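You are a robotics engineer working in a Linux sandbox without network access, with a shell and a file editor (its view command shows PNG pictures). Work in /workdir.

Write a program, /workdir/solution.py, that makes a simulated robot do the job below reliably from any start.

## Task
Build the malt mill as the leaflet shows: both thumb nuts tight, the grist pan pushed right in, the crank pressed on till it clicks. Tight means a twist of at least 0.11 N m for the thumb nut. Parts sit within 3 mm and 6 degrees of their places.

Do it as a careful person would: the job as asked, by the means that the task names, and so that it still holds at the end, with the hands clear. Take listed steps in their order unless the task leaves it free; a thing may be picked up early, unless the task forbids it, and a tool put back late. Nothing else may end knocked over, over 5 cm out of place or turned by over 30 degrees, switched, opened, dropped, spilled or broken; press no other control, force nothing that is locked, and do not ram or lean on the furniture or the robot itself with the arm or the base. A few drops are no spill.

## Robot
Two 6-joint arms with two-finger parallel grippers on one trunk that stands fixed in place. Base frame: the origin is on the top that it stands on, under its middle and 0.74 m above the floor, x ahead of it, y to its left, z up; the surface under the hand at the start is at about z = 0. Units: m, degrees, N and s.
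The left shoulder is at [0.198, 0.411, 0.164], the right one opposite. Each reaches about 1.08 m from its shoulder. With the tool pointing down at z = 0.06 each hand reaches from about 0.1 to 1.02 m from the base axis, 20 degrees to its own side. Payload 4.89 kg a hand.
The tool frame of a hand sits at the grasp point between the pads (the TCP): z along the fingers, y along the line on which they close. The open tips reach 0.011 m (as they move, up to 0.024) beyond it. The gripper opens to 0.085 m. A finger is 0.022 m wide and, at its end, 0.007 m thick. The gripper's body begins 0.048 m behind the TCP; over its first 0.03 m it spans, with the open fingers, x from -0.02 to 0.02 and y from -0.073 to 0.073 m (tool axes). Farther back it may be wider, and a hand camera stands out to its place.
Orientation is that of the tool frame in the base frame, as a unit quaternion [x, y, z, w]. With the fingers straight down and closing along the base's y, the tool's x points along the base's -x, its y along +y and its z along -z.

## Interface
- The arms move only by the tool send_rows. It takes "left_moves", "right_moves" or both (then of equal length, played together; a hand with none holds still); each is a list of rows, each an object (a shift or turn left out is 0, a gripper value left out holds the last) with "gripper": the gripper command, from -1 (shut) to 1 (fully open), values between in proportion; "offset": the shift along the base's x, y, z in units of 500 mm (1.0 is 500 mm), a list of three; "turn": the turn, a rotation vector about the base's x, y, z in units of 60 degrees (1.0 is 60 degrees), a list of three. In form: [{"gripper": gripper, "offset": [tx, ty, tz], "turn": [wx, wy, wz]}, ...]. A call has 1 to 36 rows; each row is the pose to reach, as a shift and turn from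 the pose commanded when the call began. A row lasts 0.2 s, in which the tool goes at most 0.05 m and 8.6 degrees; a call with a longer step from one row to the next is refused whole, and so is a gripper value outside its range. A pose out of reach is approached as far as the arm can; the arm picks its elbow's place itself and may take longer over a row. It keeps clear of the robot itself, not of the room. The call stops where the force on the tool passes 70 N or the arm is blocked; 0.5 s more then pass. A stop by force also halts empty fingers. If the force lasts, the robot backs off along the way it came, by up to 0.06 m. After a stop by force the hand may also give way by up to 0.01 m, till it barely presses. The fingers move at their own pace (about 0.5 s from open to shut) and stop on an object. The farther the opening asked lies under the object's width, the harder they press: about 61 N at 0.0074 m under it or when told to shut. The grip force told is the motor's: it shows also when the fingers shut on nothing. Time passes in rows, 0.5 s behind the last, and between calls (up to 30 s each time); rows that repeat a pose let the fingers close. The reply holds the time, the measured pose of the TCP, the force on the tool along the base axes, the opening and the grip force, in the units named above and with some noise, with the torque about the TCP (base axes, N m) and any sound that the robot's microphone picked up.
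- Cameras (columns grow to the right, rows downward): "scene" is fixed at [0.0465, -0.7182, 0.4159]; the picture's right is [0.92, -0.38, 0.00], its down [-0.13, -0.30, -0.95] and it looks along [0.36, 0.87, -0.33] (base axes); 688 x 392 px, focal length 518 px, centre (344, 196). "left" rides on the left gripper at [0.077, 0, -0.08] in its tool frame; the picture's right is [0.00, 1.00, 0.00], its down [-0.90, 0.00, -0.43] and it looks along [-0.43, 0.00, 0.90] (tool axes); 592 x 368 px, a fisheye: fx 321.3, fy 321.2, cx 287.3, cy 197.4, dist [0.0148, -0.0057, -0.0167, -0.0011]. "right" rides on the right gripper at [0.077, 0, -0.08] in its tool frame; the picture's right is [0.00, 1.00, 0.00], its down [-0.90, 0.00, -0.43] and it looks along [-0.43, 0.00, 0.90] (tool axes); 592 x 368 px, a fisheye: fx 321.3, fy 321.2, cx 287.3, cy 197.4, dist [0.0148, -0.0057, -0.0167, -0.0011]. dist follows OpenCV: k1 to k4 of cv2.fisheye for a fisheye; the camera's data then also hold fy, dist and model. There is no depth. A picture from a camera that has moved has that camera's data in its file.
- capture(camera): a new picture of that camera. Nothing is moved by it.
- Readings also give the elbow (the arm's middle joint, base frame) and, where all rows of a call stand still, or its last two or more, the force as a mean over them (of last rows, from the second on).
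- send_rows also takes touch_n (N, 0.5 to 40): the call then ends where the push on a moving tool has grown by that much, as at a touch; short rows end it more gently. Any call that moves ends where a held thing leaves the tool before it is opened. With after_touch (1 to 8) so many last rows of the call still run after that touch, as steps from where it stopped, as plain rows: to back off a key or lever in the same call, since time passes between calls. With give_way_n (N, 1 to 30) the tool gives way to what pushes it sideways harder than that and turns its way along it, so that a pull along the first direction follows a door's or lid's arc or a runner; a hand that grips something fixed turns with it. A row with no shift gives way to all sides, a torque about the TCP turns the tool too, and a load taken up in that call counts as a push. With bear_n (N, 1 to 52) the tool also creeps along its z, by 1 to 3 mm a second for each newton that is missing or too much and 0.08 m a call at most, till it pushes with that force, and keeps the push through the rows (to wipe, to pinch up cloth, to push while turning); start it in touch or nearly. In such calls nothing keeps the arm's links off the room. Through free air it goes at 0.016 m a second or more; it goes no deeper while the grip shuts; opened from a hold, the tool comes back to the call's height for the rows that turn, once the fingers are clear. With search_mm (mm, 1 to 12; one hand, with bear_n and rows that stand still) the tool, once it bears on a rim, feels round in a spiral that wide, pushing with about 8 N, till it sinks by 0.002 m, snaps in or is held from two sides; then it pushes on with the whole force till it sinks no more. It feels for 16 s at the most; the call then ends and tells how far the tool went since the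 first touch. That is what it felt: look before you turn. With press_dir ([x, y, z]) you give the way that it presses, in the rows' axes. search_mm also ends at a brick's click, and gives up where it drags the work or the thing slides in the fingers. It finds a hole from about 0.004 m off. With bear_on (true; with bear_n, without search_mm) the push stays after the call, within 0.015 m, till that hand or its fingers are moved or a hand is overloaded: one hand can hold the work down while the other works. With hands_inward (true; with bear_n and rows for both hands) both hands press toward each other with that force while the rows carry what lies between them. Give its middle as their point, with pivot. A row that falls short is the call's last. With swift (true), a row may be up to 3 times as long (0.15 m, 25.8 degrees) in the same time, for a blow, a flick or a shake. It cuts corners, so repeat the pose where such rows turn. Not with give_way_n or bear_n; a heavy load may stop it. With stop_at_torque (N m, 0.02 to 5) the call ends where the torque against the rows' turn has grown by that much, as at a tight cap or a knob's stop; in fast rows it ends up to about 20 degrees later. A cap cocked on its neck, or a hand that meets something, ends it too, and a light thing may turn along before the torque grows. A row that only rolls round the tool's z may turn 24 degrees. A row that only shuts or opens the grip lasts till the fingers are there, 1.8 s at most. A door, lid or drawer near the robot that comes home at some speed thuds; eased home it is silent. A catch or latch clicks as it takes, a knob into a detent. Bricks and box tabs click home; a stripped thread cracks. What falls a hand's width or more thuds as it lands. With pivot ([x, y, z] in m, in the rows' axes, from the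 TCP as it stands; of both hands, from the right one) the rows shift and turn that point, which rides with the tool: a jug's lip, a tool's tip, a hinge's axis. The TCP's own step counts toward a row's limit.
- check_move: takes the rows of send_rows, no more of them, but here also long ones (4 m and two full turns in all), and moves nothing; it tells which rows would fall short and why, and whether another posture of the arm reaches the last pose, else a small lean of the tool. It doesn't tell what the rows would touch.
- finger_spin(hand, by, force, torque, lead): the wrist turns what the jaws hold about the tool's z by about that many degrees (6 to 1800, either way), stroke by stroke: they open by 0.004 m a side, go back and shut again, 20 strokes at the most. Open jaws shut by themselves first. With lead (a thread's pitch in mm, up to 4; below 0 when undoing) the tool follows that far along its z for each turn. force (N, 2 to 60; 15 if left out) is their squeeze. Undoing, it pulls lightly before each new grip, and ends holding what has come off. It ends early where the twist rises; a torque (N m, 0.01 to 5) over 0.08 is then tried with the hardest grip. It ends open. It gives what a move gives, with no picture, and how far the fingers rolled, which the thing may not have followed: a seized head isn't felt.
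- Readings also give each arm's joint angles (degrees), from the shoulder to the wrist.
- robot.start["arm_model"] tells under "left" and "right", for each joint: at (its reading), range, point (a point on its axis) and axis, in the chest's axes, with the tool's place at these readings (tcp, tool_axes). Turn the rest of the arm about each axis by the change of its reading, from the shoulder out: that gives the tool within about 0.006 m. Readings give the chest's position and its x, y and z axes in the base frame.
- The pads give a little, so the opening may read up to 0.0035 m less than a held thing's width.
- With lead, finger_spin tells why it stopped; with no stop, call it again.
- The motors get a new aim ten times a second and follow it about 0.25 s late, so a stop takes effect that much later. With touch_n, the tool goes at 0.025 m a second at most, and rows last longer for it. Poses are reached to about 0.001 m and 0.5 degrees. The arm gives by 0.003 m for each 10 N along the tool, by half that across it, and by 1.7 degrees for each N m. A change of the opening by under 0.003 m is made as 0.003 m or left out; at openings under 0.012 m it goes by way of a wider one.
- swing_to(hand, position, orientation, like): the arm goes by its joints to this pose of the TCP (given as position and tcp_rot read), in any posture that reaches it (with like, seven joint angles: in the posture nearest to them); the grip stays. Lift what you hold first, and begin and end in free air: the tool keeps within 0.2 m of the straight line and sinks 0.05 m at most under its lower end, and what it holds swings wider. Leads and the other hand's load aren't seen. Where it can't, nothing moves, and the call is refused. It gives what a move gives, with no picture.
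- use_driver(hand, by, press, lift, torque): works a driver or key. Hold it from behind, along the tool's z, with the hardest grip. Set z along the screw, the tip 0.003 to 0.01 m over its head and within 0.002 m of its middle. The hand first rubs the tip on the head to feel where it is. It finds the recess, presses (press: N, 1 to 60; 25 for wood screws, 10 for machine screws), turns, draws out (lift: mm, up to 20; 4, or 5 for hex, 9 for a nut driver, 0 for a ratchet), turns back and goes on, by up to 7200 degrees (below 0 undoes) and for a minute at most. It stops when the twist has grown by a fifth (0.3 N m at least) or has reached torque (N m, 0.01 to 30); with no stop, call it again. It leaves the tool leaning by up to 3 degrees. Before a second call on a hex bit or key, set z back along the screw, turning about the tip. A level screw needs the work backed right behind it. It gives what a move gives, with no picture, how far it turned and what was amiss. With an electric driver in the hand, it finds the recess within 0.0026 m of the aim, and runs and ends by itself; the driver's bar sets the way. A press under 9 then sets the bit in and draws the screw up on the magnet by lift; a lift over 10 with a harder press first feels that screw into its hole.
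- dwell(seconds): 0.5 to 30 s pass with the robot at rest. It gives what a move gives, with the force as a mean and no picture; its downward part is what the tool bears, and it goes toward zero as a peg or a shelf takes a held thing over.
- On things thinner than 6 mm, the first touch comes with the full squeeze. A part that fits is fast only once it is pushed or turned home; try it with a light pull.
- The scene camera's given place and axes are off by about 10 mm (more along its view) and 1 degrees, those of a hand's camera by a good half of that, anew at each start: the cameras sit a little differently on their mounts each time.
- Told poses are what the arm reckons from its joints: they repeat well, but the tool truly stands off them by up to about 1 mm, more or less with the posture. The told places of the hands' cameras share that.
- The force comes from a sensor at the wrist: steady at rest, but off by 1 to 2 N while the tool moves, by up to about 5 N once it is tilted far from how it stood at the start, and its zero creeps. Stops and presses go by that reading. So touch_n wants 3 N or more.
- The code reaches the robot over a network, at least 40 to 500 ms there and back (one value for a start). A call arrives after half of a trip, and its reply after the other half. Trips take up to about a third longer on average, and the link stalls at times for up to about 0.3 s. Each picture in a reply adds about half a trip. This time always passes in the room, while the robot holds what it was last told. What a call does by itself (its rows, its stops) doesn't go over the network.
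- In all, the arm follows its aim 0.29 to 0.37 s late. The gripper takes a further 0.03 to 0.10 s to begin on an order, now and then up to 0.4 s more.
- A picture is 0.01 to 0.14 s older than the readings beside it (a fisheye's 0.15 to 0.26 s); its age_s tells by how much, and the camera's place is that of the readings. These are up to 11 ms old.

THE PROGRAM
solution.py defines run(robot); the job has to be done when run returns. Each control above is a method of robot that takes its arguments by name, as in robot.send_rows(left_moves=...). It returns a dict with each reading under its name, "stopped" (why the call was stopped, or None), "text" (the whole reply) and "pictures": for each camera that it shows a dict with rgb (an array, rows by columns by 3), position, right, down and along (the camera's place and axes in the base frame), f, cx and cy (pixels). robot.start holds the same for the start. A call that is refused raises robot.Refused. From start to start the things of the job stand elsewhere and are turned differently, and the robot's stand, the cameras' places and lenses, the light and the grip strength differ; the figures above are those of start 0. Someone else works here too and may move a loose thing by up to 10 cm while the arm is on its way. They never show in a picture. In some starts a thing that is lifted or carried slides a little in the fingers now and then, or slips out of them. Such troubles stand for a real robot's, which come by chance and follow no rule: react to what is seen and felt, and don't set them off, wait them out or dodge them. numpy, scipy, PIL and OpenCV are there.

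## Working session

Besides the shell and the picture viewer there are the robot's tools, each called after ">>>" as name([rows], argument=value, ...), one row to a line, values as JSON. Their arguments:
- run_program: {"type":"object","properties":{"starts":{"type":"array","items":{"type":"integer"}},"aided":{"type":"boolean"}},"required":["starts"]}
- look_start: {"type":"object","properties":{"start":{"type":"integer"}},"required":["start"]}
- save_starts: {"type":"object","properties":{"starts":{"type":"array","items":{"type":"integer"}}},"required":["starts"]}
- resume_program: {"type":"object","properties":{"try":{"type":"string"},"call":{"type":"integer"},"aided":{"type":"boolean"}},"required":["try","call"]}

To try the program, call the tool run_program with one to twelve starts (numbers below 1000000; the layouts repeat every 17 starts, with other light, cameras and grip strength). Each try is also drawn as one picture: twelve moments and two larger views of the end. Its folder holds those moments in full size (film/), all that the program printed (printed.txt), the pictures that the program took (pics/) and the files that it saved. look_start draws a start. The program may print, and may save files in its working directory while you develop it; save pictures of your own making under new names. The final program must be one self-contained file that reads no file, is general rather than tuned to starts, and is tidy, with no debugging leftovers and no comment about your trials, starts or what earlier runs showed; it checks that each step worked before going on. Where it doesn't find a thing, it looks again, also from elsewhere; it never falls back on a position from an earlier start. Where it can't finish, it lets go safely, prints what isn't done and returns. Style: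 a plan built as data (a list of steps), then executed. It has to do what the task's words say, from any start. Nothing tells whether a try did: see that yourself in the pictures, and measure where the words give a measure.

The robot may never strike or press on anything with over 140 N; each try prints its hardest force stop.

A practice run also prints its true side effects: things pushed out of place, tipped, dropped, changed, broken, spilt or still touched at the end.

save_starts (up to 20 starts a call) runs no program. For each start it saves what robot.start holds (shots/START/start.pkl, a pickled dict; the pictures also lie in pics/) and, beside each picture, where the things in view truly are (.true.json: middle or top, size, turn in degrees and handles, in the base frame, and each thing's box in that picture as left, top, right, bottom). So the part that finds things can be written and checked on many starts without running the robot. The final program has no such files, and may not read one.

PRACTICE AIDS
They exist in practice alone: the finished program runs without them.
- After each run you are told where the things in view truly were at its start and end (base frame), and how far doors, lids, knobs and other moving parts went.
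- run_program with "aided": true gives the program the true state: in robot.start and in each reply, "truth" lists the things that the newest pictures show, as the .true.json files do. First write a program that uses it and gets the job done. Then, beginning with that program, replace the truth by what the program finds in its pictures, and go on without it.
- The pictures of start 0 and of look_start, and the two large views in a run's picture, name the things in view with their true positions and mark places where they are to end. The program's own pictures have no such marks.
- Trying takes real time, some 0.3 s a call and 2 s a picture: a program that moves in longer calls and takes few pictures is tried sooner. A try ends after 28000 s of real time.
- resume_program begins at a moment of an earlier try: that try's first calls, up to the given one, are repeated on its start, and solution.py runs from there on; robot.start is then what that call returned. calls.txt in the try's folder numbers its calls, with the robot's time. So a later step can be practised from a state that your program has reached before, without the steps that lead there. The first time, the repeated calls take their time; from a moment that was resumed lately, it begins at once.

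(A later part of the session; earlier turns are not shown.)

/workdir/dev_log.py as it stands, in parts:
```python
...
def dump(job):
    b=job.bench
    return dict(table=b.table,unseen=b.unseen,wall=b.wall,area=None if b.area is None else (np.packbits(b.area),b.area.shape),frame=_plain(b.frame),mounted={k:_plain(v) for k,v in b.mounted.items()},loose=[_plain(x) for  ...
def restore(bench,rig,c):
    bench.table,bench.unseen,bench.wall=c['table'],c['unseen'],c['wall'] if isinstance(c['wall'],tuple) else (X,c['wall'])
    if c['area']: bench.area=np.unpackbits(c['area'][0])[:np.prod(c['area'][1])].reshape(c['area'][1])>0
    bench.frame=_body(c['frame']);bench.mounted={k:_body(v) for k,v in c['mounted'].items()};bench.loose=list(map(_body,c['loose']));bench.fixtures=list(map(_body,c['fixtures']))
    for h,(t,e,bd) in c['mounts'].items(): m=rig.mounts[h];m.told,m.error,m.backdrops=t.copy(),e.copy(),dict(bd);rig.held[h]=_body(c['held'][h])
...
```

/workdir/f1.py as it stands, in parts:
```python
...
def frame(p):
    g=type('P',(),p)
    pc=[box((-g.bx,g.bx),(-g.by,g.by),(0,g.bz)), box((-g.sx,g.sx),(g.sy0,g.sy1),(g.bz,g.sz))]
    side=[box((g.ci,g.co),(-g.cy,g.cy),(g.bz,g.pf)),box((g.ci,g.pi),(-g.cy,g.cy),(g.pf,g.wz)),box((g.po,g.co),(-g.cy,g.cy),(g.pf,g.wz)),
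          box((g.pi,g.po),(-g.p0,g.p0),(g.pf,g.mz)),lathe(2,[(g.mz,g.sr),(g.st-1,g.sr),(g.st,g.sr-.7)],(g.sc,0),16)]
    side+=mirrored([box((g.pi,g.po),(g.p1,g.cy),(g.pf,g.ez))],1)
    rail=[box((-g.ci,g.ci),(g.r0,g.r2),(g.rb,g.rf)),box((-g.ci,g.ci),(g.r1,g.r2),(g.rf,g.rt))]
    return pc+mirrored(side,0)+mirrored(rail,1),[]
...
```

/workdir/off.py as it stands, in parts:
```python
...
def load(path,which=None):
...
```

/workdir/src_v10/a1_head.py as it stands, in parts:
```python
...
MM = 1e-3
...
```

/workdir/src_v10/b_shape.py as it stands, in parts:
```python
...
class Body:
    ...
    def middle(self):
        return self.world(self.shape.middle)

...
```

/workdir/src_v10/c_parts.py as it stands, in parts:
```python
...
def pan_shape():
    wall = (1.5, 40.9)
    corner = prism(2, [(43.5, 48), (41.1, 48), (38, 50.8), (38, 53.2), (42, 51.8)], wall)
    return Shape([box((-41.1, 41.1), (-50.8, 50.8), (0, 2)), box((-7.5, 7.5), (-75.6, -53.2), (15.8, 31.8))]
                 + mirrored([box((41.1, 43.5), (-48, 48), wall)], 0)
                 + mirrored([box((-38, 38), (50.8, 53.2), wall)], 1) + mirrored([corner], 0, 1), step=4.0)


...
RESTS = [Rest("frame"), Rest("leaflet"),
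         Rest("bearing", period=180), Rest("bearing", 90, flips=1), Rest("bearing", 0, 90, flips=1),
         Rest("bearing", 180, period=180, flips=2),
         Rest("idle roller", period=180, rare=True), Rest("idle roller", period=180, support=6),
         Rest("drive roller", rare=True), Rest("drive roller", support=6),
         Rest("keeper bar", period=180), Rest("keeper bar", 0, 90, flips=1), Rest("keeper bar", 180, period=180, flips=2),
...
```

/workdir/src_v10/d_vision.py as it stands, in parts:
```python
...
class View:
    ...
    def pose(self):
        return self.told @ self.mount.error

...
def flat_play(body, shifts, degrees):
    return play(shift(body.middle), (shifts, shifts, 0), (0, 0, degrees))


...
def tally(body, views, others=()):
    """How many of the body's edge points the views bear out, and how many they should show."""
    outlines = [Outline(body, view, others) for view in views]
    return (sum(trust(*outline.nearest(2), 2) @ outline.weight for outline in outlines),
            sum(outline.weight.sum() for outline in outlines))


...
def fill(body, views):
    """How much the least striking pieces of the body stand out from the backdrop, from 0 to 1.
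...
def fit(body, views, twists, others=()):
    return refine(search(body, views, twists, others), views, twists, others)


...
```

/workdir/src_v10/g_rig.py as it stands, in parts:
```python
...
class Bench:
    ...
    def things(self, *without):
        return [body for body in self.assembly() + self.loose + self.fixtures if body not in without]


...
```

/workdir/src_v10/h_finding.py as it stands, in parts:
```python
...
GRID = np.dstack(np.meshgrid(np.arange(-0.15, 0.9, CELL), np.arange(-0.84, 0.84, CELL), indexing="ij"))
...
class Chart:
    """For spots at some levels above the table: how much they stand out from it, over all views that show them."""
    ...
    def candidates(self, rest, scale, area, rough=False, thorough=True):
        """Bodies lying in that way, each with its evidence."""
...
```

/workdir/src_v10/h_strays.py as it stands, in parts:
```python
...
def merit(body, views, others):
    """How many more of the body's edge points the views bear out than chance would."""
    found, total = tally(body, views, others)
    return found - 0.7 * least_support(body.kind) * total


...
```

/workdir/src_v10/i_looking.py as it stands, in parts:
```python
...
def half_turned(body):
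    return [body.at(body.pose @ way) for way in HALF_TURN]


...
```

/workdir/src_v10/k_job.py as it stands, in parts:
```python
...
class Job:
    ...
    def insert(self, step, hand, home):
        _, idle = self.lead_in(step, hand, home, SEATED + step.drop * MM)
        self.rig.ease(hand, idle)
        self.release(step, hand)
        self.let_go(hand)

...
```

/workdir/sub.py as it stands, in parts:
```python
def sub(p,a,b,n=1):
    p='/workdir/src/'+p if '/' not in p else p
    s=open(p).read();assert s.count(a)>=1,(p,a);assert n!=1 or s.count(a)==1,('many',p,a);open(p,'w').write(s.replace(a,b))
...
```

```bash
cd /workdir && grep -n "candidate pan" runs/040_start56/trace.txt | head -60 | awk '$10>0.25 || $9>0.25' | cut -c1-90 | head -20; grep -n "# stock" runs/040_start56/trace.txt | cut -c1-100; sed -n '/^class Outline/,/^def support/p' src/d_vision.py; sed -n '/^class Shape/,/^class Body/p' src/b_shape.py
```

```text
136:   # candidate pan 0 0 [366.0, -49.0, 13.0] 0.075 0.5460000038146973
137:   # candidate pan 0 0 [379.0, -65.0, 13.0] 0.079 0.5
138:   # candidate pan 0 0 [380.0, -54.0, 13.0] 0.037 0.3160000145435333
139:   # candidate pan 0 0 [256.0, 540.0, 13.0] 0.361 0.9549999833106995
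140:   # candidate pan 0 0 [278.0, 536.0, 13.0] 0.33 0.949999988079071
141:   # candidate pan 0 0 [278.0, 536.0, 13.0] 0.33 0.9509999752044678
142:   # candidate pan 0 0 [377.0, -60.0, 13.0] 0.058 0.3880000114440918
143:   # candidate pan 0 0 [416.0, -65.0, 13.0] 0.027 0.07500000298023224
144:   # candidate pan 0 0 [389.0, -77.0, 13.0] 0.07 0.4050000011920929
145:   # candidate pan 0 0 [277.0, 537.0, 13.0] 0.311 0.9520000219345093
146:   # candidate pan 0 0 [277.0, 537.0, 13.0] 0.31 0.9520000219345093
147:   # candidate pan 0 0 [259.0, 558.0, 13.0] 0.075 0.40799999237060547
270:   # candidate pan 0 0 [370.0, -60.0, 13.0] 0.06 0.4059999883174896
271:   # candidate pan 0 0 [363.0, -65.0, 13.0] 0.068 0.5289999842643738
272:   # candidate pan 0 0 [382.0, -79.0, 13.0] 0.066 0.2409999966621399
273:   # candidate pan 0 0 [256.0, 540.0, 13.0] 0.361 0.9549999833106995
274:   # candidate pan 0 0 [278.0, 536.0, 13.0] 0.33 0.949999988079071
275:   # candidate pan 0 0 [278.0, 536.0, 13.0] 0.33 0.9509999752044678
276:   # candidate pan 0 0 [367.0, -62.0, 13.0] 0.037 0.335999995470047
277:   # candidate pan 0 0 [389.0, -80.0, 13.0] 0.041 0.33500000834465027
775:   # stock [[hopper,[421.0,330.0,43.0]],[drive roller,[350.0,-88.0,13.0]],[idle roller,[399.0,-4
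1199:   # stock [[hopper,[421.0,330.0,43.0]],[thumb nut,[164.0,-142.0,0.0]],[thumb nut,[208.0,-146.0
class Outline:
    """The points on a body's edges that a view should show, and how they move in its picture."""

    def __init__(self, body, view, others=(), most=None):
        eye = view.eye
        index = body.shape.seen_from(body.local(eye), most)
        points = body.world(body.shape.points[index])
        keep = view.shows(points)
        for other, margin in itertools.chain(view.blockers, ((other, 0.2 * MM) for other in others)):
            keep[keep] = ~other.hides(points[keep], eye, margin)
        self.view, self.index, self.points = view, index[keep], points[keep]
        self.pixels = view.project(self.points)
        self.slope = (view.project(self.points[:, None] + 1e-5 * np.eye(3)) - self.pixels[:, None]) / 1e-5
        along = np.einsum("ikj,ik->ij", self.slope, body.shape.along[self.index] @ body.pose[:3, :3].T)
        density = np.linalg.norm(self.slope, axis=(1, 2)) / np.sqrt(2)
        self.weight = body.shape.weight[self.index] * np.minimum(1, np.linalg.norm(along, axis=1) / density)
        self.along = unit(along)
        self.across = self.along[:, ::-1] * [1, -1]
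        self.direction = (np.arctan2(*self.across.T[::-1]) * DIRECTIONS / np.pi).round().astype(int) % DIRECTIONS
        self.origin = body.pose[:3, 3]

    def flow(self, twists):
        """Pixel motions (points x twists x 2) for twists of the body, see play()."""
        motion = (twists[:, :3] + np.cross(twists[:, 3:6], self.points[:, None])
                  + twists[:, 6:] * (self.points - self.origin)[:, None])
        return motion @ self.slope

    def score(self, moves, blur):
        """How much edge lies under the points after each set of moves (sets x points x 2)."""
        maps = self.view.ridges[blur]
        u, v = np.moveaxis(self.pixels + 0.5 + moves, -1, 0).astype(np.int32)
        return maps[self.direction, v.clip(0, maps.shape[1] - 1), u.clip(0, maps.shape[2] - 1)] @ self.weight / 255

    def nearest(self, reach):
        """For each point, how far across it the likeliest edge lies (pixels) and how clear that is."""
        if not len(self.index):
            return np.zeros(0), np.zeros(0)
        steps = np.arange(-np.ceil(reach) - 1.5, np.ceil(reach) + 1.51, 0.5)
        line = self.pixels[:, None] + self.across[:, None] * steps[:, None]
        a, b, c = (self.view.colours(line + side * self.along[:, None]) for side in (-1.0, 0.0, 1.0))
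        mean = (a + b + c) / 3
        rise = np.linalg.norm(mean[:, 2:] - mean[:, :-2], axis=2)
        askew = np.linalg.norm(a - c, axis=2)[:, 2:-2] / 2
        contrast = np.maximum(0, rise[:, 1:-1] - askew) / (np.linalg.norm(mean[:, 2:-2], axis=2) + 60)
        offsets = steps[2:-2]
        peak = (rise[:, 1:-1] >= rise[:, :-2]) & (rise[:, 1:-1] > rise[:, 2:]) & (abs(offsets) <= reach + 0.3)
        clear = peak * contrast ** 2 / (contrast ** 2 + 0.04 ** 2)
        best = (clear * np.exp(-(offsets / reach) ** 2)).argmax(1)
        row = np.arange(len(best))
        a, b, c = (rise[row, best + k] for k in range(3))
        fine = np.clip(0.5 * (a - c) / np.minimum(a - 2 * b + c, -1e-6), -0.5, 0.5)
        return offsets[best] + fine * 0.5, clear[row, best]


def trust(offset, clear, reach):
    return clear / (1 + (offset / (0.4 * reach)) ** 2) ** 2


def play(frame, shifts=(0, 0, 0), turns=(0, 0, 0), growth=0.0):
    """Twists (velocity at the base's origin, spin, growth) that span how far a body may lie off its pose:
    shifts (mm) along and turns (degrees) about the axes of a frame."""
    axes = frame[:3, :3].T
    spins = axes * np.radians(turns)[:, None]
    twists = np.r_[np.c_[axes * np.array(shifts)[:, None] * MM, np.zeros((3, 4))],
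                   np.c_[np.cross(frame[:3, 3], spins), spins, np.zeros(3)], [[0, 0, 0, 0, 0, 0, growth]]]
    return twists[twists.any(1)]


def flat_play(body, shifts, degrees):
    return play(shift(body.middle), (shifts, shifts, 0), (0, 0, degrees))


def twisted(body, twist):
    middle = body.middle
    pose = shift(middle + twist[:3] + np.cross(twist[3:6], middle)) @ turn(twist[3:6], np.degrees(1)) @ shift(-middle)
    return replace(body, pose=pose @ body.pose, scale=body.scale * (1 + twist[6]))


def search(body, views, twists, others=(), count=1500):
    """The pose within the play at which most of the body's edges lie on edges in the views."""
    outlines = [outline for outline in (Outline(body, view, others, 500) for view in views) if len(outline.index) > 5]
    if not outlines:
        return body
    flows = [outline.flow(twists) for outline in outlines]
    pixel = 1 / np.maximum(1, np.sqrt(np.concatenate([(flow ** 2).sum(2) for flow in flows]).mean(0)))
    random = np.random.default_rng(0)
    tries = random.uniform(-1, 1, (count, len(twists)))
    for blur, jitter, size in ((0, 1.2, 600), (0, 0.8, 600), (1, 0.5, 300), (1, 0.25, 150), (1, 0, 0)):
        scores = sum(outline.score(np.tensordot(tries, flow, (1, 1)), blur) for outline, flow in zip(outlines, flows))
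        best = tries[np.argsort(-scores * (1 - 0.02 * (tries ** 2).mean(1)))[:max(1, size // 10)]]
        tries = np.r_[best, np.repeat(best, 9, 0) + random.normal(0, jitter, (9 * len(best), len(twists))) * pixel]
        tries = tries.clip(-1.1, 1.1)
    return twisted(body, best[0] @ twists)


def refine(body, views, twists, others=(), reaches=(2.5, 2, 1.5, 1.5)):
    """The pose nearby at which the body's edges lie best on those in the views."""
    gone = np.zeros(len(twists))
    for reach in reaches:
        normal, push = np.eye(len(twists)), -gone
        for view in views:
            outline = Outline(body, view, others)
            offset, clear = outline.nearest(reach)
            weight = trust(offset, clear, reach) * outline.weight
            effect = np.einsum("ikj,ij->ik", outline.flow(twists), outline.across)
            normal, push = normal + effect.T @ (effect * weight[:, None]), push + effect.T @ (weight * offset)
        step = np.linalg.solve(normal, push)
        body, gone = twisted(body, step @ twists), gone + step
    return body


def tally(body, views, others=()):
    """How many of the body's edge points the views bear out, and how many they should show."""
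    outlines = [Outline(body, view, others) for view in views]
    return (sum(trust(*outline.nearest(2), 2) @ outline.weight for outline in outlines),
            sum(outline.weight.sum() for outline in outlines))


def support(body, views, others=()):
class Shape:
    """A union of convex pieces with points along the edges that a camera can see on it.

    Marks are closed outlines drawn on a face, each with that face's normal."""

    def __init__(self, pieces, marks=(), step=2.0):
        self.corners = np.vstack(list(pieces) + [outline for outline, _ in marks]) * MM
        planes, edges, first = [], [], 0
        for piece in pieces:
            hull = ConvexHull(piece * MM)
            normals = hull.equations[:, :3]
            planes.append(hull.equations[np.unique(hull.equations.round(6), axis=0, return_index=True)[1]])
            for face, others in enumerate(hull.neighbors):
                for k, other in enumerate(others):
                    bend = normals[face] @ normals[other]
                    if other > face and bend < 0.9999:
                        a, b = np.delete(hull.simplices[face], k) + first
                        edges.append((a, b, normals[face], normals[other], bend > 0.85, False))
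            first += len(piece)
        for outline, normal in marks:
            edges += [(first + k, first + (k + 1) % len(outline), normal, normal, False, True)
                      for k in range(len(outline))]
            first += len(outline)
        self.planes = np.vstack(planes)
        self.starts = np.cumsum([0] + [len(p) for p in planes[:-1]])
        self.bounds = np.array([(piece.min(0), piece.max(0)) for piece in pieces]) * MM
        self.middle = (self.corners.min(0) + self.corners.max(0)) / 2
        self.radius = np.linalg.norm(self.corners - self.middle, axis=1).max()

        a, b, normal_a, normal_b, smooth, drawn = (np.array(column) for column in zip(*edges))
        length = np.linalg.norm(self.corners[b] - self.corners[a], axis=1) / MM
        count = np.maximum(1, (length / step).round().astype(int))
        edge = np.repeat(np.arange(len(a)), count)
        share = np.concatenate([(np.arange(n) + 0.5) / n for n in count])[:, None]
        points = self.corners[a[edge]] * (1 - share) + self.corners[b[edge]] * share
        along = unit(self.corners[b] - self.corners[a])[edge]
        owner = np.searchsorted(np.cumsum([len(piece) for piece in pieces]), a[edge], "right")
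        self.cores = [(piece.mean(0) + piece[::len(piece) // 8 + 1]) / 2 * MM for piece in pieces]
        self.outlines = [np.r_[piece * MM, points[owner == k]] for k, piece in enumerate(pieces)]
        angle = (np.arange(24) + 0.5) * np.pi / 12
        ring = (normal_a[edge][:, None] * np.cos(angle)[:, None]
                + np.cross(along, normal_a[edge])[:, None] * np.sin(angle)[:, None])
        filled = (self.distance((points[:, None] + 0.1 * MM * ring).reshape(-1, 3)) < 0).reshape(-1, 24).sum(1)
        real = drawn[edge] | np.where(smooth[edge], filled <= 12, (abs(filled - 12) > 1) & (filled < 23))
        edge = edge[real]
        self.points, self.along = points[real], along[real]
        self.ends, self.share = (a[edge], b[edge]), share[real]
        self.normals, self.smooth = (normal_a[edge], normal_b[edge]), smooth[edge]
        self.weight, self.step = np.minimum(1, (length / count / step)[edge]), step

    @cached_property
    def feelers(self):
        """Points spread over the shape's edges, and then over all of it."""
        pairs = np.random.default_rng(0).choice(self.points, (2, 4000)).mean(0)
        return spread(pairs[self.distance(pairs) < 0.1 * MM], 40, spread(self.points, 79, self.points[:1]))

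    def distance(self, points):
        """A close lower bound of how far the points lie off the shape; below zero within it."""
        by_faces = np.maximum.reduceat(points @ self.planes[:, :3].T + self.planes[:, 3], self.starts, 1)
        beyond = np.maximum(self.bounds[:, 0] - points[:, None], points[:, None] - self.bounds[:, 1])
        by_bounds = np.linalg.norm(np.maximum(beyond, 0), axis=2)
        return np.where(by_bounds > 0, np.maximum(by_faces, by_bounds), by_faces).min(1)

    def hides(self, points, eye, margin):
        """Which of the points the shape, grown by the margin, hides from the eye."""
        near = points @ self.planes[:, :3].T + self.planes[:, 3] - margin
        far = eye @ self.planes[:, :3].T + self.planes[:, 3] - margin
        cut = near / (near - far + 1e-15)
        enter = np.maximum.reduceat(np.where(near >= far, cut, 0), self.starts, 1)
        leave = np.minimum.reduceat(np.where(near < far, cut, 1), self.starts, 1)
        return (np.maximum(enter, 0) < np.minimum(leave, 1)).any(1)

    def seen_from(self, eye, most=None):
        a, b = (np.einsum("ij,ij->i", eye - self.points, normal) > 0 for normal in self.normals)
        index = np.flatnonzero(np.where(self.smooth, a != b, a | b))
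        if most:
            index = index[::len(index) // most + 1]
        return index[~self.hides(self.points[index], eye, -0.03 * MM)]


@dataclass(eq=False)
class Body:
```

```bash
cd /workdir && grep -n "candidate pan" runs/040_start56/trace.txt | sed 's/[][,]//g' | awk '$1+0<1300 && $10>0.3' | cut -c1-80; grep "# stock" runs/040_start56/trace.txt | cut -c1-520; grep -n "inspected pan" runs/040_start56/trace.txt | head -2 | cut -c1-200; grep -h "inspected pan" runs/03[357]*/trace.txt runs/040*/trace.txt | sed 's/moved [^]]*]//' | awk '{print $4,$5,$6,$7,$8,$9}' | cut -c1-100 | sed 's/\[[^,]*,[^,]*,//' | awk 'NR%2' | head -30
```

```text
139:   # candidate pan 0 0 256.0 540.0 13.0 0.361 0.9549999833106995
140:   # candidate pan 0 0 278.0 536.0 13.0 0.33 0.949999988079071
141:   # candidate pan 0 0 278.0 536.0 13.0 0.33 0.9509999752044678
145:   # candidate pan 0 0 277.0 537.0 13.0 0.311 0.9520000219345093
146:   # candidate pan 0 0 277.0 537.0 13.0 0.31 0.9520000219345093
273:   # candidate pan 0 0 256.0 540.0 13.0 0.361 0.9549999833106995
274:   # candidate pan 0 0 278.0 536.0 13.0 0.33 0.949999988079071
275:   # candidate pan 0 0 278.0 536.0 13.0 0.33 0.9509999752044678
279:   # candidate pan 0 0 277.0 537.0 13.0 0.311 0.9520000219345093
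280:   # candidate pan 0 0 277.0 537.0 13.0 0.31 0.9520000219345093
321:   # candidate pan 180 0 256.0 540.0 13.0 0.385 0.972000002861023
322:   # candidate pan 180 0 256.0 540.0 13.0 0.385 0.972000002861023
323:   # candidate pan 180 0 278.0 537.0 13.0 0.354 0.9710000157356262
   # stock [[hopper,[421.0,330.0,43.0]],[drive roller,[350.0,-88.0,13.0]],[idle roller,[399.0,-40.0,7.0]],[keeper bar,[485.0,189.0,2.0]],[bearing,[78.0,215.0,9.0]],[thumb nut,[164.0,-142.0,0.0]],[thumb nut,[208.0,-146.0,0.0]],[pan,[256.0,540.0,13.0]],[crank,[246.0,-271.0,3.0]],[keeper bar,[197.0,380.0,2.0]],[bearing,[201.0,246.0,9.0]],[bearing,[80.0,46.0,9.0]],[bearing,[151.0,371.0,9.0]]] missing {}
   # stock [[hopper,[421.0,330.0,43.0]],[thumb nut,[164.0,-142.0,0.0]],[thumb nut,[208.0,-146.0,0.0]],[pan,[256.0,540.0,13.0]],[crank,[246.0,-271.0,3.0]],[keeper bar,[216.0,350.0,2.0]]] missing {}
1552:   # inspected pan [267.1,538.78,32.71,180.0,0.0,81.63] moved [0.001,0.075] [0.434, 0.414, 0.378, 0.349, 0.098, 0.348, 0.211, 0.031, 0.041, 0.078, 0.04, 0.346, 0.11, 0.105, 0.071, 0.038, 0.104, 0
1619:   # inspected pan [266.87,538.74,32.71,180.0,0.0,81.69] moved [0.0,0.057] [0.427, 0.406, 0.397, 0.427, 0.096, 0.397, 0.221, 0.036, 0.399, 0.401, 0.125, 0.134, 0.068, 0.068, 0.098, 0.038, 0.043, 
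36.53,180.0,0.0,53.79] [0.361, 0.31, 0.304, 0.351, 0.137,
12.66,-0.01,0.31,-13.69] [0.27] 0.753000020980835   
-0.67,0.0,0.0,59.61] [0.526, 0.488] 0.9470000267028809  
-0.7,0.0,0.0,158.24] [0.412, 0.38] 0.9679999947547913  
32.39,180.0,0.0,88.86] [0.385, 0.364, 0.372, 0.354, 0.37,
44.6,-90.0,0.0,90.13] [0.32, 0.32, 0.02, 0.028, 0.025,
10.39,0.82,-0.54,-62.54] [0.402] 0.9279999732971191   
37.92,180.0,0.0,149.94] [0.353, 0.321, 0.343, 0.343, 0.311,
12.69,0.59,0.99,-166.65] [0.333] 0.7979999780654907   
16.76,0.25,-0.09,-100.19] [0.452] 0.9769999980926514   
9.97,-0.08,0.05,-98.47] [0.431] 0.9350000023841858   
13.26,-0.32,0.06,134.55] [0.507] 0.9470000267028809   
45.21,90.0,0.0,-0.53] [0.276, 0.298, 0.044, 0.035, 0.066,
45.21,90.0,0.0,-0.53] [0.276, 0.262, 0.034, 0.021, 0.107,
45.21,-90.0,0.0,166.71] [0.041, 0.046, 0.018, 0.101, 0.055,
45.21,90.0,0.0,166.57] [0.253, 0.261, 0.031, 0.027, 0.032,
8.94,0.39,-0.06,-49.59] [0.396] 0.781000018119812   
34.27,180.0,0.0,-22.83] [0.386, 0.359, 0.308, 0.272, 0.112,
-7.03,0.0,0.0,30.12] [0.402, 0.382] 0.8930000066757202  
41.52,-180.0,0.0,81.77] [0.335, 0.373, 0.365, 0.324, 0.337,
18.01,-0.0,0.09,-175.14] [0.483] 0.9829999804496765   
15.02,0.19,-0.11,-67.0] [0.468] 0.9829999804496765   
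-9.3,0.0,0.0,-126.65] [0.454, 0.43] 0.9559999704360962  
-7.82,0.0,0.0,-90.98] [0.491, 0.474] 0.9639999866485596  
9.49,0.4,0.25,-62.49] [0.465] 0.9509999752044678   
14.55,0.21,-0.15,-170.67] [0.538] 0.9810000061988831   
16.67,0.17,0.07,-100.07] [0.373] 0.5870000123977661   
12.54,0.06,0.12,-14.47] [0.496] 0.9110000133514404   
17.01,0.24,0.01,178.25] [0.425] 0.9739999771118164   
32.71,180.0,0.0,81.69] [0.427, 0.406, 0.397, 0.427, 0.096,
```

```bash
cd /workdir && cat > insp.py <<'EOF'
# insp.py RUNPREFIX.. : every logged inspection against the truth -> insp.pkl
import sys,pickle,glob,re,numpy as np
from scipy.spatial.transform import Rotation as R
N={'bearing':'bronze bearing','hopper':'malt hopper','pan':'grist pan','crank':'mill crank'}
out=[]
for run in sorted(sum([glob.glob(f'/workdir/runs/{a}*') for a in sys.argv[1:]],[])):
    try: D=pickle.load(open(run+'/log.pkl','rb'))
    except Exception: continue
    pics=[]
    for l in open(run+'/trace.txt'):
        if ' capture ' in l: pics.append(int(l.split('[')[1].split(']')[0]))
        m=re.match(r'   # inspected ([a-z ]+) (\[[^]]*\])',l)
        if m:
            k=m[1];p=np.array(eval(m[2]));z=R.from_euler('xyz',p[3:],degrees=True).as_matrix()[2,2]
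            T=[t for i in pics[-2:] for t in D['log'][i]['truth'] or [] if t['name']==N.get(k,k)]
            if not T: continue
            t=min(T,key=lambda t:np.linalg.norm(np.array(t['centre'])*1e3-p[:3]))
            out.append(dict(run=run.split('/')[-1],kind=k,pose=p,pics=pics[-3:],tilt=np.degrees(np.arccos(np.clip(z,-1,1))),truth=t))
pickle.dump(out,open('/workdir/insp.pkl','wb'))
import collections
for k in sorted({o['kind'] for o in out}):
    print(k,dict(collections.Counter((int(round(o['tilt']/30)*30),int(round(o['truth']['tilt']/30)*30)) for o in out if o['kind']==k)))
EOF
python3 insp.py 033 035 036 037 038 040; python3 - <<'EOF'
import pickle
O=pickle.load(open('/workdir/insp.pkl','rb'))
seen=set()
for o in O:
    if o['kind'] in('pan','hopper','keeper bar','bearing','thumb nut') and abs(o['tilt']-o['truth']['tilt'])>30 and (o['run'],o['kind']) not in seen:
        seen.add((o['run'],o['kind']));print(o['run'],o['kind'],o['pics'],round(o['tilt']),o['truth']['tilt'],o['pose'][:3].round(),o['truth']['centre'])
EOF
```

```text
bearing {(0, 0): 210, (90, 90): 15, (90, 0): 1, (0, 90): 1}
crank {(90, 90): 94, (90, 0): 1}
drive roller {(0, 90): 99}
hopper {(0, 0): 60, (60, 60): 3, (90, 90): 26}
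idle roller {(0, 90): 48}
keeper bar {(0, 0): 98, (90, 90): 11, (180, 180): 6, (90, 0): 1, (30, 0): 1}
pan {(180, 0): 55, (0, 0): 67, (90, 90): 19}
thumb nut {(0, 0): 117, (90, 90): 11, (90, 0): 1, (180, 180): 1}
033_start10 pan [160, 161, 162] 180 0 [365. 416.  37.] [0.356, 0.423, 0.016]
033_start6 pan [136, 137, 138] 180 0 [600. 323.  32.] [0.589, 0.324, 0.012]
033_start8 pan [142, 143, 144] 180 0 [335. 267.  38.] [0.33, 0.257, 0.017]
033_start9 bearing [56, 57, 58] 90 0 [ 428. -772.    9.] [0.268, -0.217, 0.094]
035_start13 pan [147, 148, 149] 180 0 [312. 405.  33.] [0.308, 0.415, 0.011]
035_start15 pan [104, 105, 106] 180 0 [409. 436.  34.] [0.413, 0.446, 0.014]
035_start16 pan [143, 144, 145] 180 0 [463. 250.  42.] [0.451, 0.252, 0.02]
036_start18 pan [48, 49, 50] 180 0 [257. 322.  39.] [0.25, 0.313, 0.018]
036_start21 pan [131, 132, 133] 180 0 [380. 435.  32.] [0.368, 0.436, 0.011]
036_start24 pan [82, 83, 84] 180 12 [252.  64.  33.] [0.259, 0.063, 0.022]
036_start24 keeper bar [106, 107, 108] 90 0 [245. 118.   1.] [0.229, 0.118, 0.003]
036_start27 bearing [128, 129, 130] 0 90 [195. 283.  -5.] [0.182, 0.265, 0.003]
036_start27 pan [143, 144, 145] 180 0 [364. 416.  36.] [0.356, 0.423, 0.016]
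036_start27 thumb nut [287, 288, 289] 90 0 [720. -29.   5.] [0.355, -0.216, 0.003]
036_start33 pan [43, 44, 45] 180 0 [462. 250.  41.] [0.451, 0.252, 0.02]
038_start49 pan [297, 298, 299] 180 0 [409. 439.  35.] [0.413, 0.449, 0.014]
040_start56 pan [147, 148, 149] 180 0 [267. 539.  33.] [0.256, 0.54, 0.012]
```

```bash
cd /workdir; cat > p1.py <<'EOF'
import sys;sys.path.insert(0,'/workdir')
from off import *
O=[o for o in pickle.load(open('/workdir/insp.pkl','rb')) if o['kind']=='pan' and o['truth']['tilt']<3 and o['truth']['centre'][2]<.022]
seen=set()
for o in O:
    if o['run'] in seen: continue
    seen.add(o['run'])
    D,rig,V=load(o['run'],o['pics'][-2:]);V=[v for v in V if v];restore(rig.bench,rig,V[-1].e['job']);b=rig.bench
    t=o['truth'];res=[]
    for rest in [r for r in RESTS if r.kind=='pan' and r.flips!=1]:
        for yaw in (0,180):
            body=rest.body((*t['centre'][:2],b.table),t['yaw']+rest.about_x,b.frame.scale)
            if yaw: body=half_turned(body)[1]
            body=fit(body,V,flat_play(body,3,3));f,n=tally(body,V);res.append(f'{f:4.0f}/{n:4.0f}={f/n:.2f} m{merit(body,V,[]):4.0f}')
    print(o['run'][:3]+o['run'][9:].rjust(3),' | '.join(res),flush=True)
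EOF
python3 p1.py
```

```text
033 10  245/ 581=0.42 m 144 |  229/ 576=0.40 m 128 |  268/ 529=0.51 m 175 |  254/ 523=0.49 m 163
033 14  355/ 624=0.57 m 246 |  335/ 615=0.54 m 227 |  269/ 508=0.53 m 180 |  260/ 496=0.52 m 173
033  2  249/ 585=0.43 m 147 |  233/ 589=0.40 m 130 |  276/ 555=0.50 m 179 |  264/ 558=0.47 m 166
033  6  260/ 655=0.40 m 145 |  244/ 646=0.38 m 131 |  243/ 475=0.51 m 160 |  236/ 466=0.51 m 154
033  8  352/ 654=0.54 m 238 |  335/ 650=0.52 m 221 |  287/ 519=0.55 m 197 |  274/ 516=0.53 m 184
033  9  277/ 591=0.47 m 174 |  265/ 613=0.43 m 158 |  250/ 484=0.52 m 165 |  244/ 510=0.48 m 155
035 11  269/ 634=0.42 m 158 |  256/ 636=0.40 m 144 |  289/ 564=0.51 m 191 |  287/ 568=0.50 m 187
035 12  255/ 623=0.41 m 146 |  237/ 605=0.39 m 132 |  171/ 475=0.36 m  88 |  161/ 451=0.36 m  83
035 13  293/ 616=0.47 m 185 |  277/ 614=0.45 m 170 |  303/ 493=0.61 m 216 |  288/ 490=0.59 m 202
035 15  251/ 632=0.40 m 140 |  233/ 645=0.36 m 120 |  170/ 468=0.36 m  88 |  168/ 484=0.35 m  83
035 16  244/ 640=0.38 m 132 |  227/ 656=0.35 m 112 |  227/ 444=0.51 m 149 |  210/ 459=0.46 m 130
036 17  246/ 622=0.40 m 137 |  235/ 632=0.37 m 125 |  193/ 535=0.36 m  99 |  192/ 550=0.35 m  96
036 18  360/ 651=0.55 m 246 |  339/ 643=0.53 m 226 |  257/ 469=0.55 m 175 |  243/ 461=0.53 m 162
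036 21  267/ 622=0.43 m 159 |  255/ 630=0.41 m 145 |  256/ 510=0.50 m 167 |  249/ 522=0.48 m 158
036 24  294/ 652=0.45 m 180 |  279/ 653=0.43 m 164 |  306/ 538=0.57 m 212 |  298/ 538=0.55 m 204
036 27  292/ 642=0.45 m 179 |  277/ 628=0.44 m 167 |  216/ 514=0.42 m 126 |  211/ 504=0.42 m 123
036 33  256/ 657=0.39 m 141 |  231/ 644=0.36 m 118 |  247/ 550=0.45 m 150 |  228/ 540=0.42 m 134
037 37  289/ 625=0.46 m 179 |  274/ 612=0.45 m 167 |  265/ 588=0.45 m 162 |  261/ 574=0.46 m 161
037 38  237/ 627=0.38 m 127 |  223/ 611=0.37 m 116 |  168/ 470=0.36 m  86 |  162/ 451=0.36 m  83
037 40  344/ 675=0.51 m 226 |  324/ 660=0.49 m 209 |  220/ 484=0.45 m 135 |  214/ 467=0.46 m 132
037 42  330/ 674=0.49 m 212 |  317/ 665=0.48 m 200 |  304/ 523=0.58 m 212 |  286/ 512=0.56 m 197
037 43  298/ 613=0.49 m 191 |  288/ 631=0.46 m 177 |  247/ 461=0.54 m 166 |  241/ 480=0.50 m 157
037 44  266/ 557=0.48 m 168 |  245/ 552=0.44 m 149 |  285/ 513=0.56 m 195 |  269/ 507=0.53 m 180
038 39  318/ 629=0.51 m 208 |  299/ 622=0.48 m 190 |  266/ 481=0.55 m 182 |  256/ 480=0.53 m 172
038 47  312/ 604=0.52 m 207 |  287/ 593=0.48 m 184 |  272/ 495=0.55 m 186 |  252/ 484=0.52 m 168
038 48  271/ 540=0.50 m 177 |  272/ 568=0.48 m 172 |  215/ 469=0.46 m 133 |  215/ 495=0.43 m 128
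038 49  253/ 631=0.40 m 142 |  239/ 633=0.38 m 129 |  208/ 462=0.45 m 128 |  204/ 470=0.43 m 122
038 50  297/ 632=0.47 m 186 |  277/ 630=0.44 m 166 |  291/ 531=0.55 m 198 |  277/ 530=0.52 m 184
040 53  221/ 592=0.37 m 118 |  208/ 598=0.35 m 103 |  192/ 542=0.35 m  97 |  186/ 549=0.34 m  90
040 56  241/ 599=0.40 m 136 |  224/ 600=0.37 m 119 |  213/ 477=0.45 m 130 |  205/ 481=0.43 m 121
040 57  322/ 645=0.50 m 210 |  303/ 636=0.48 m 192 |  261/ 496=0.53 m 174 |  252/ 486=0.52 m 167
040 60  267/ 622=0.43 m 158 |  253/ 640=0.40 m 141 |  254/ 471=0.54 m 172 |  251/ 486=0.52 m 166
```

```bash
cd /workdir && cat > e_.py <<'EOF'
from sub import sub, cut
sub('c_parts.py','wall = (1.5, 40.9)','wall = (0, 40.9)')
EOF
cat sub.py | head -12; python3 e_.py; python3 p1.py
```

```text
def sub(p,a,b,n=1):
    p='/workdir/src/'+p if '/' not in p else p
    s=open(p).read();assert s.count(a)>=1,(p,a);assert n!=1 or s.count(a)==1,('many',p,a);open(p,'w').write(s.replace(a,b))
def cut(file,a,b,new):
    s=open('/workdir/src/'+file).read();i=s.index(a);j=s.index(b,i);open('/workdir/src/'+file,'w').write(s[:i]+new+s[j:])
033 10  249/ 581=0.43 m 147 |  231/ 576=0.40 m 130 |  155/ 287=0.54 m 105 |  143/ 281=0.51 m  93
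033 14  349/ 626=0.56 m 240 |  329/ 616=0.53 m 221 |  180/ 279=0.65 m 131 |  171/ 266=0.64 m 124
033  2  258/ 585=0.44 m 156 |  242/ 588=0.41 m 139 |  148/ 290=0.51 m  97 |  137/ 292=0.47 m  86
033  6  248/ 633=0.39 m 137 |  234/ 624=0.38 m 125 |  136/ 256=0.53 m  91 |  130/ 244=0.53 m  87
033  8  316/ 612=0.52 m 209 |  299/ 609=0.49 m 192 |  155/ 251=0.62 m 111 |  142/ 247=0.57 m  99
033  9  277/ 576=0.48 m 176 |  263/ 597=0.44 m 159 |  160/ 260=0.62 m 115 |  153/ 288=0.53 m 103
035 11  260/ 637=0.41 m 148 |  246/ 637=0.39 m 135 |  126/ 286=0.44 m  76 |  119/ 289=0.41 m  68
035 12  246/ 626=0.39 m 136 |  228/ 607=0.37 m 121 |  117/ 273=0.43 m  69 |  111/ 249=0.44 m  67
035 13  301/ 616=0.49 m 193 |  285/ 613=0.46 m 177 |  165/ 268=0.61 m 118 |  149/ 267=0.56 m 102
035 15  247/ 633=0.39 m 136 |  229/ 647=0.35 m 116 |  122/ 257=0.48 m  77 |  120/ 275=0.43 m  71
035 16  251/ 620=0.41 m 143 |  232/ 635=0.36 m 121 |  127/ 240=0.53 m  85 |  111/ 252=0.44 m  67
036 17  239/ 614=0.39 m 132 |  229/ 625=0.37 m 119 |  132/ 281=0.47 m  83 |  130/ 298=0.44 m  77
036 18  346/ 634=0.55 m 235 |  326/ 625=0.52 m 216 |  176/ 262=0.67 m 131 |  163/ 253=0.64 m 119
036 21  249/ 623=0.40 m 140 |  238/ 630=0.38 m 128 |  145/ 278=0.52 m  96 |  139/ 290=0.48 m  88
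036 24  284/ 637=0.45 m 173 |  269/ 637=0.42 m 157 |  134/ 284=0.47 m  84 |  133/ 283=0.47 m  83
036 27  268/ 630=0.43 m 158 |  254/ 617=0.41 m 147 |  126/ 261=0.48 m  81 |  124/ 253=0.49 m  80
036 33  257/ 634=0.41 m 146 |  233/ 622=0.38 m 125 |  136/ 280=0.49 m  87 |  127/ 268=0.47 m  80
037 37  281/ 624=0.45 m 172 |  266/ 612=0.43 m 159 |  158/ 309=0.51 m 104 |  152/ 295=0.51 m 100
037 38  222/ 611=0.36 m 115 |  209/ 595=0.35 m 105 |  115/ 267=0.43 m  69 |  109/ 247=0.44 m  65
037 40  314/ 635=0.50 m 203 |  298/ 619=0.48 m 189 |  161/ 257=0.63 m 116 |  154/ 242=0.63 m 111
037 42  314/ 632=0.50 m 204 |  294/ 623=0.47 m 185 |  137/ 258=0.53 m  91 |  119/ 247=0.48 m  76
037 43  285/ 600=0.47 m 180 |  277/ 618=0.45 m 168 |  150/ 250=0.60 m 107 |  146/ 268=0.55 m 100
037 44  263/ 557=0.47 m 166 |  242/ 553=0.44 m 145 |  143/ 284=0.50 m  93 |  128/ 279=0.46 m  79
038 39  319/ 630=0.51 m 208 |  300/ 624=0.48 m 190 |  159/ 255=0.62 m 114 |  148/ 255=0.58 m 104
038 47  317/ 605=0.52 m 211 |  291/ 593=0.49 m 187 |  170/ 270=0.63 m 123 |  149/ 259=0.57 m 103
038 48  270/ 541=0.50 m 175 |  270/ 569=0.47 m 170 |  138/ 236=0.58 m  97 |  139/ 259=0.54 m  94
038 49  250/ 632=0.40 m 140 |  235/ 634=0.37 m 124 |  143/ 256=0.56 m  98 |  137/ 263=0.52 m  91
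038 50  295/ 610=0.48 m 188 |  274/ 609=0.45 m 167 |  168/ 267=0.63 m 121 |  153/ 264=0.58 m 107
040 53  214/ 594=0.36 m 110 |  201/ 600=0.34 m  96 |  117/ 293=0.40 m  65 |  117/ 300=0.39 m  64
040 56  236/ 600=0.39 m 131 |  219/ 601=0.36 m 114 |  125/ 252=0.50 m  81 |  116/ 254=0.46 m  72
040 57  312/ 623=0.50 m 203 |  292/ 615=0.47 m 184 |  153/ 256=0.60 m 109 |  145/ 245=0.59 m 102
040 60  248/ 625=0.40 m 139 |  240/ 641=0.37 m 128 |  137/ 258=0.53 m  92 |  132/ 274=0.48 m  84
```

```bash
cd /workdir && cat > p2.py <<'EOF'
# all rest candidates of logged inspections -> p2_N.pkl
import sys;sys.path.insert(0,'/workdir')
from off import *
O=pickle.load(open('/workdir/insp.pkl','rb'));half=int(sys.argv[1])
seen=set();S=[];rng=np.random.default_rng(1)
for o in O:
    t=o['truth'];key=(o['run'],o['kind'],tuple(np.round(np.array(t['centre'])/.01)))
    if key in seen or 'roller' in o['kind'] or t['foot_top_z'][0]>.004 or np.linalg.norm(np.array(t['centre'])-o['pose'][:3]*MM)>.07: continue
    seen.add(key)
    if (t['tilt']>30)!=(o['kind']=='crank') or rng.uniform()<{'bearing':.15,'keeper bar':.3,'thumb nut':.3,'crank':.3}.get(o['kind'],.35): S.append(o)
out=[]
for o in S[half::2]:
    D,rig,V=load(o['run'],o['pics'][-2:]);V=[v for v in V if v];b=rig.bench;area=b.area;restore(b,rig,V[-1].e['job']);del D
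    c=np.array(o['truth']['centre']);part=min(b.loose,key=lambda p:np.linalg.norm(p.middle-c));others=b.things(part)
    chart=Chart(V,b.table,others);near=area&(np.linalg.norm(GRID-part.middle[:2],axis=2)<part.radius+.015);C=[]
    for rest in RESTS:
        if rest.kind==o['kind']:
            for share,body in chart.candidates(rest,part.scale,near):
                C.append((rest.flips,np.degrees(np.arccos(np.clip(body.pose[2,2],-1,1))),np.linalg.norm(body.middle-c),*tally(body,V,others),fill(body,V),body.pose))
    out.append((o,C));TRACE.clear()
pickle.dump(out,open(f'/workdir/p2_{half}.pkl','wb'));print(len(out))
EOF
(OMP_NUM_THREADS=1 python3 p2.py 0 & OMP_NUM_THREADS=1 python3 p2.py 1; wait)
cat > p3.py <<'EOF'
import pickle,numpy as np,collections
A=pickle.load(open('/workdir/p2_0.pkl','rb'))+pickle.load(open('/workdir/p2_1.pkl','rb'))
crit={'share':lambda f,n,fl:f/(n+10)*(.5+fl)/1.5,**{f'm{c}':(lambda f,n,fl,c=c:f*(.5+fl)/1.5-c*n) for c in (.1,.175,.25)}}
for k in sorted({o['kind'] for o,C in A}):
    for name,fn in crit.items():
        R=collections.defaultdict(list)
        for o,C in A:
            if o['kind']!=k: continue
            ok=[fn(*c[3:6]) for c in C if abs(c[1]-o['truth']['tilt'])<12 and c[2]<.006];no=[fn(*c[3:6]) for c in C if abs(c[1]-o['truth']['tilt'])>=12]
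            if ok and no: R[int(round(o['truth']['tilt']/30)*30)].append(max(no)/max(max(ok),1e-3))
        print(k,name,{t:(len(r),np.sort(r)[-3:].round(2).tolist()) for t,r in R.items()})
EOF
python3 p3.py
```

```text
90
90
bearing share {0: (29, [0.74, 0.76, 0.77]), 90: (12, [0.45, 0.48, 0.5])}
bearing m0.1 {0: (29, [0.52, 0.52, 0.54]), 90: (12, [0.24, 0.27, 0.28])}
bearing m0.175 {0: (29, [0.46, 0.47, 0.48]), 90: (12, [0.09, 0.09, 0.12])}
bearing m0.25 {0: (29, [0.38, 0.38, 0.4]), 90: (12, [-0.09, -0.08, -0.06])}
crank share {90: (11, [0.26, 0.29, 0.35])}
crank m0.1 {90: (11, [0.0, 0.02, 0.13])}
crank m0.175 {90: (11, [-0.17, -0.17, -0.05])}
crank m0.25 {90: (11, [-0.43, -0.41, -0.37])}
hopper share {0: (18, [0.31, 0.41, 0.49]), 60: (2, [0.3, 0.59]), 90: (3, [0.16, 0.24, 0.29])}
hopper m0.1 {0: (18, [0.2, 0.27, 0.38]), 60: (2, [0.04, 0.4]), 90: (3, [-0.07, 0.04, 0.09])}
hopper m0.175 {0: (18, [-0.01, 0.07, 0.25]), 60: (2, [-0.21, 0.27]), 90: (3, [-0.33, -0.14, -0.06])}
hopper m0.25 {0: (18, [-0.24, -0.21, 0.04]), 60: (2, [-0.74, 0.03]), 90: (3, [-0.78, -0.45, -0.3])}
keeper bar share {0: (26, [0.41, 0.45, 0.49]), 90: (8, [0.39, 0.42, 0.5]), 180: (6, [0.45, 0.47, 0.68])}
keeper bar m0.1 {0: (26, [0.4, 0.45, 0.51]), 90: (8, [0.24, 0.26, 0.31]), 180: (6, [0.23, 0.29, 0.41])}
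keeper bar m0.175 {0: (26, [0.25, 0.28, 0.36]), 90: (8, [-0.01, 0.08, 0.15]), 180: (6, [0.12, 0.15, 0.32])}
keeper bar m0.25 {0: (26, [0.03, 0.06, 0.13]), 90: (8, [-0.3, -0.2, -0.14]), 180: (6, [-0.05, -0.05, 0.14])}
pan share {0: (15, [1.28, 1.36, 1.41]), 90: (10, [0.27, 0.29, 0.29])}
pan m0.1 {0: (15, [0.63, 0.66, 0.69]), 90: (10, [-0.06, -0.0, 0.0])}
pan m0.175 {0: (15, [0.72, 0.73, 0.77]), 90: (10, [-0.42, -0.31, -0.21])}
pan m0.25 {0: (15, [0.86, 0.88, 0.95]), 90: (10, [-1.23, -1.1, -0.6])}
thumb nut share {0: (23, [0.45, 0.45, 0.56]), 90: (11, [0.49, 0.52, 0.53]), 180: (1, [0.69])}
thumb nut m0.1 {0: (23, [0.4, 0.46, 0.53]), 90: (11, [0.41, 0.44, 0.53]), 180: (1, [0.42])}
thumb nut m0.175 {0: (23, [0.24, 0.27, 0.4]), 90: (11, [0.15, 0.15, 0.19]), 180: (1, [0.38])}
thumb nut m0.25 {0: (23, [0.07, 0.08, 0.2]), 90: (11, [-0.17, -0.09, -0.04]), 180: (1, [0.33])}
```

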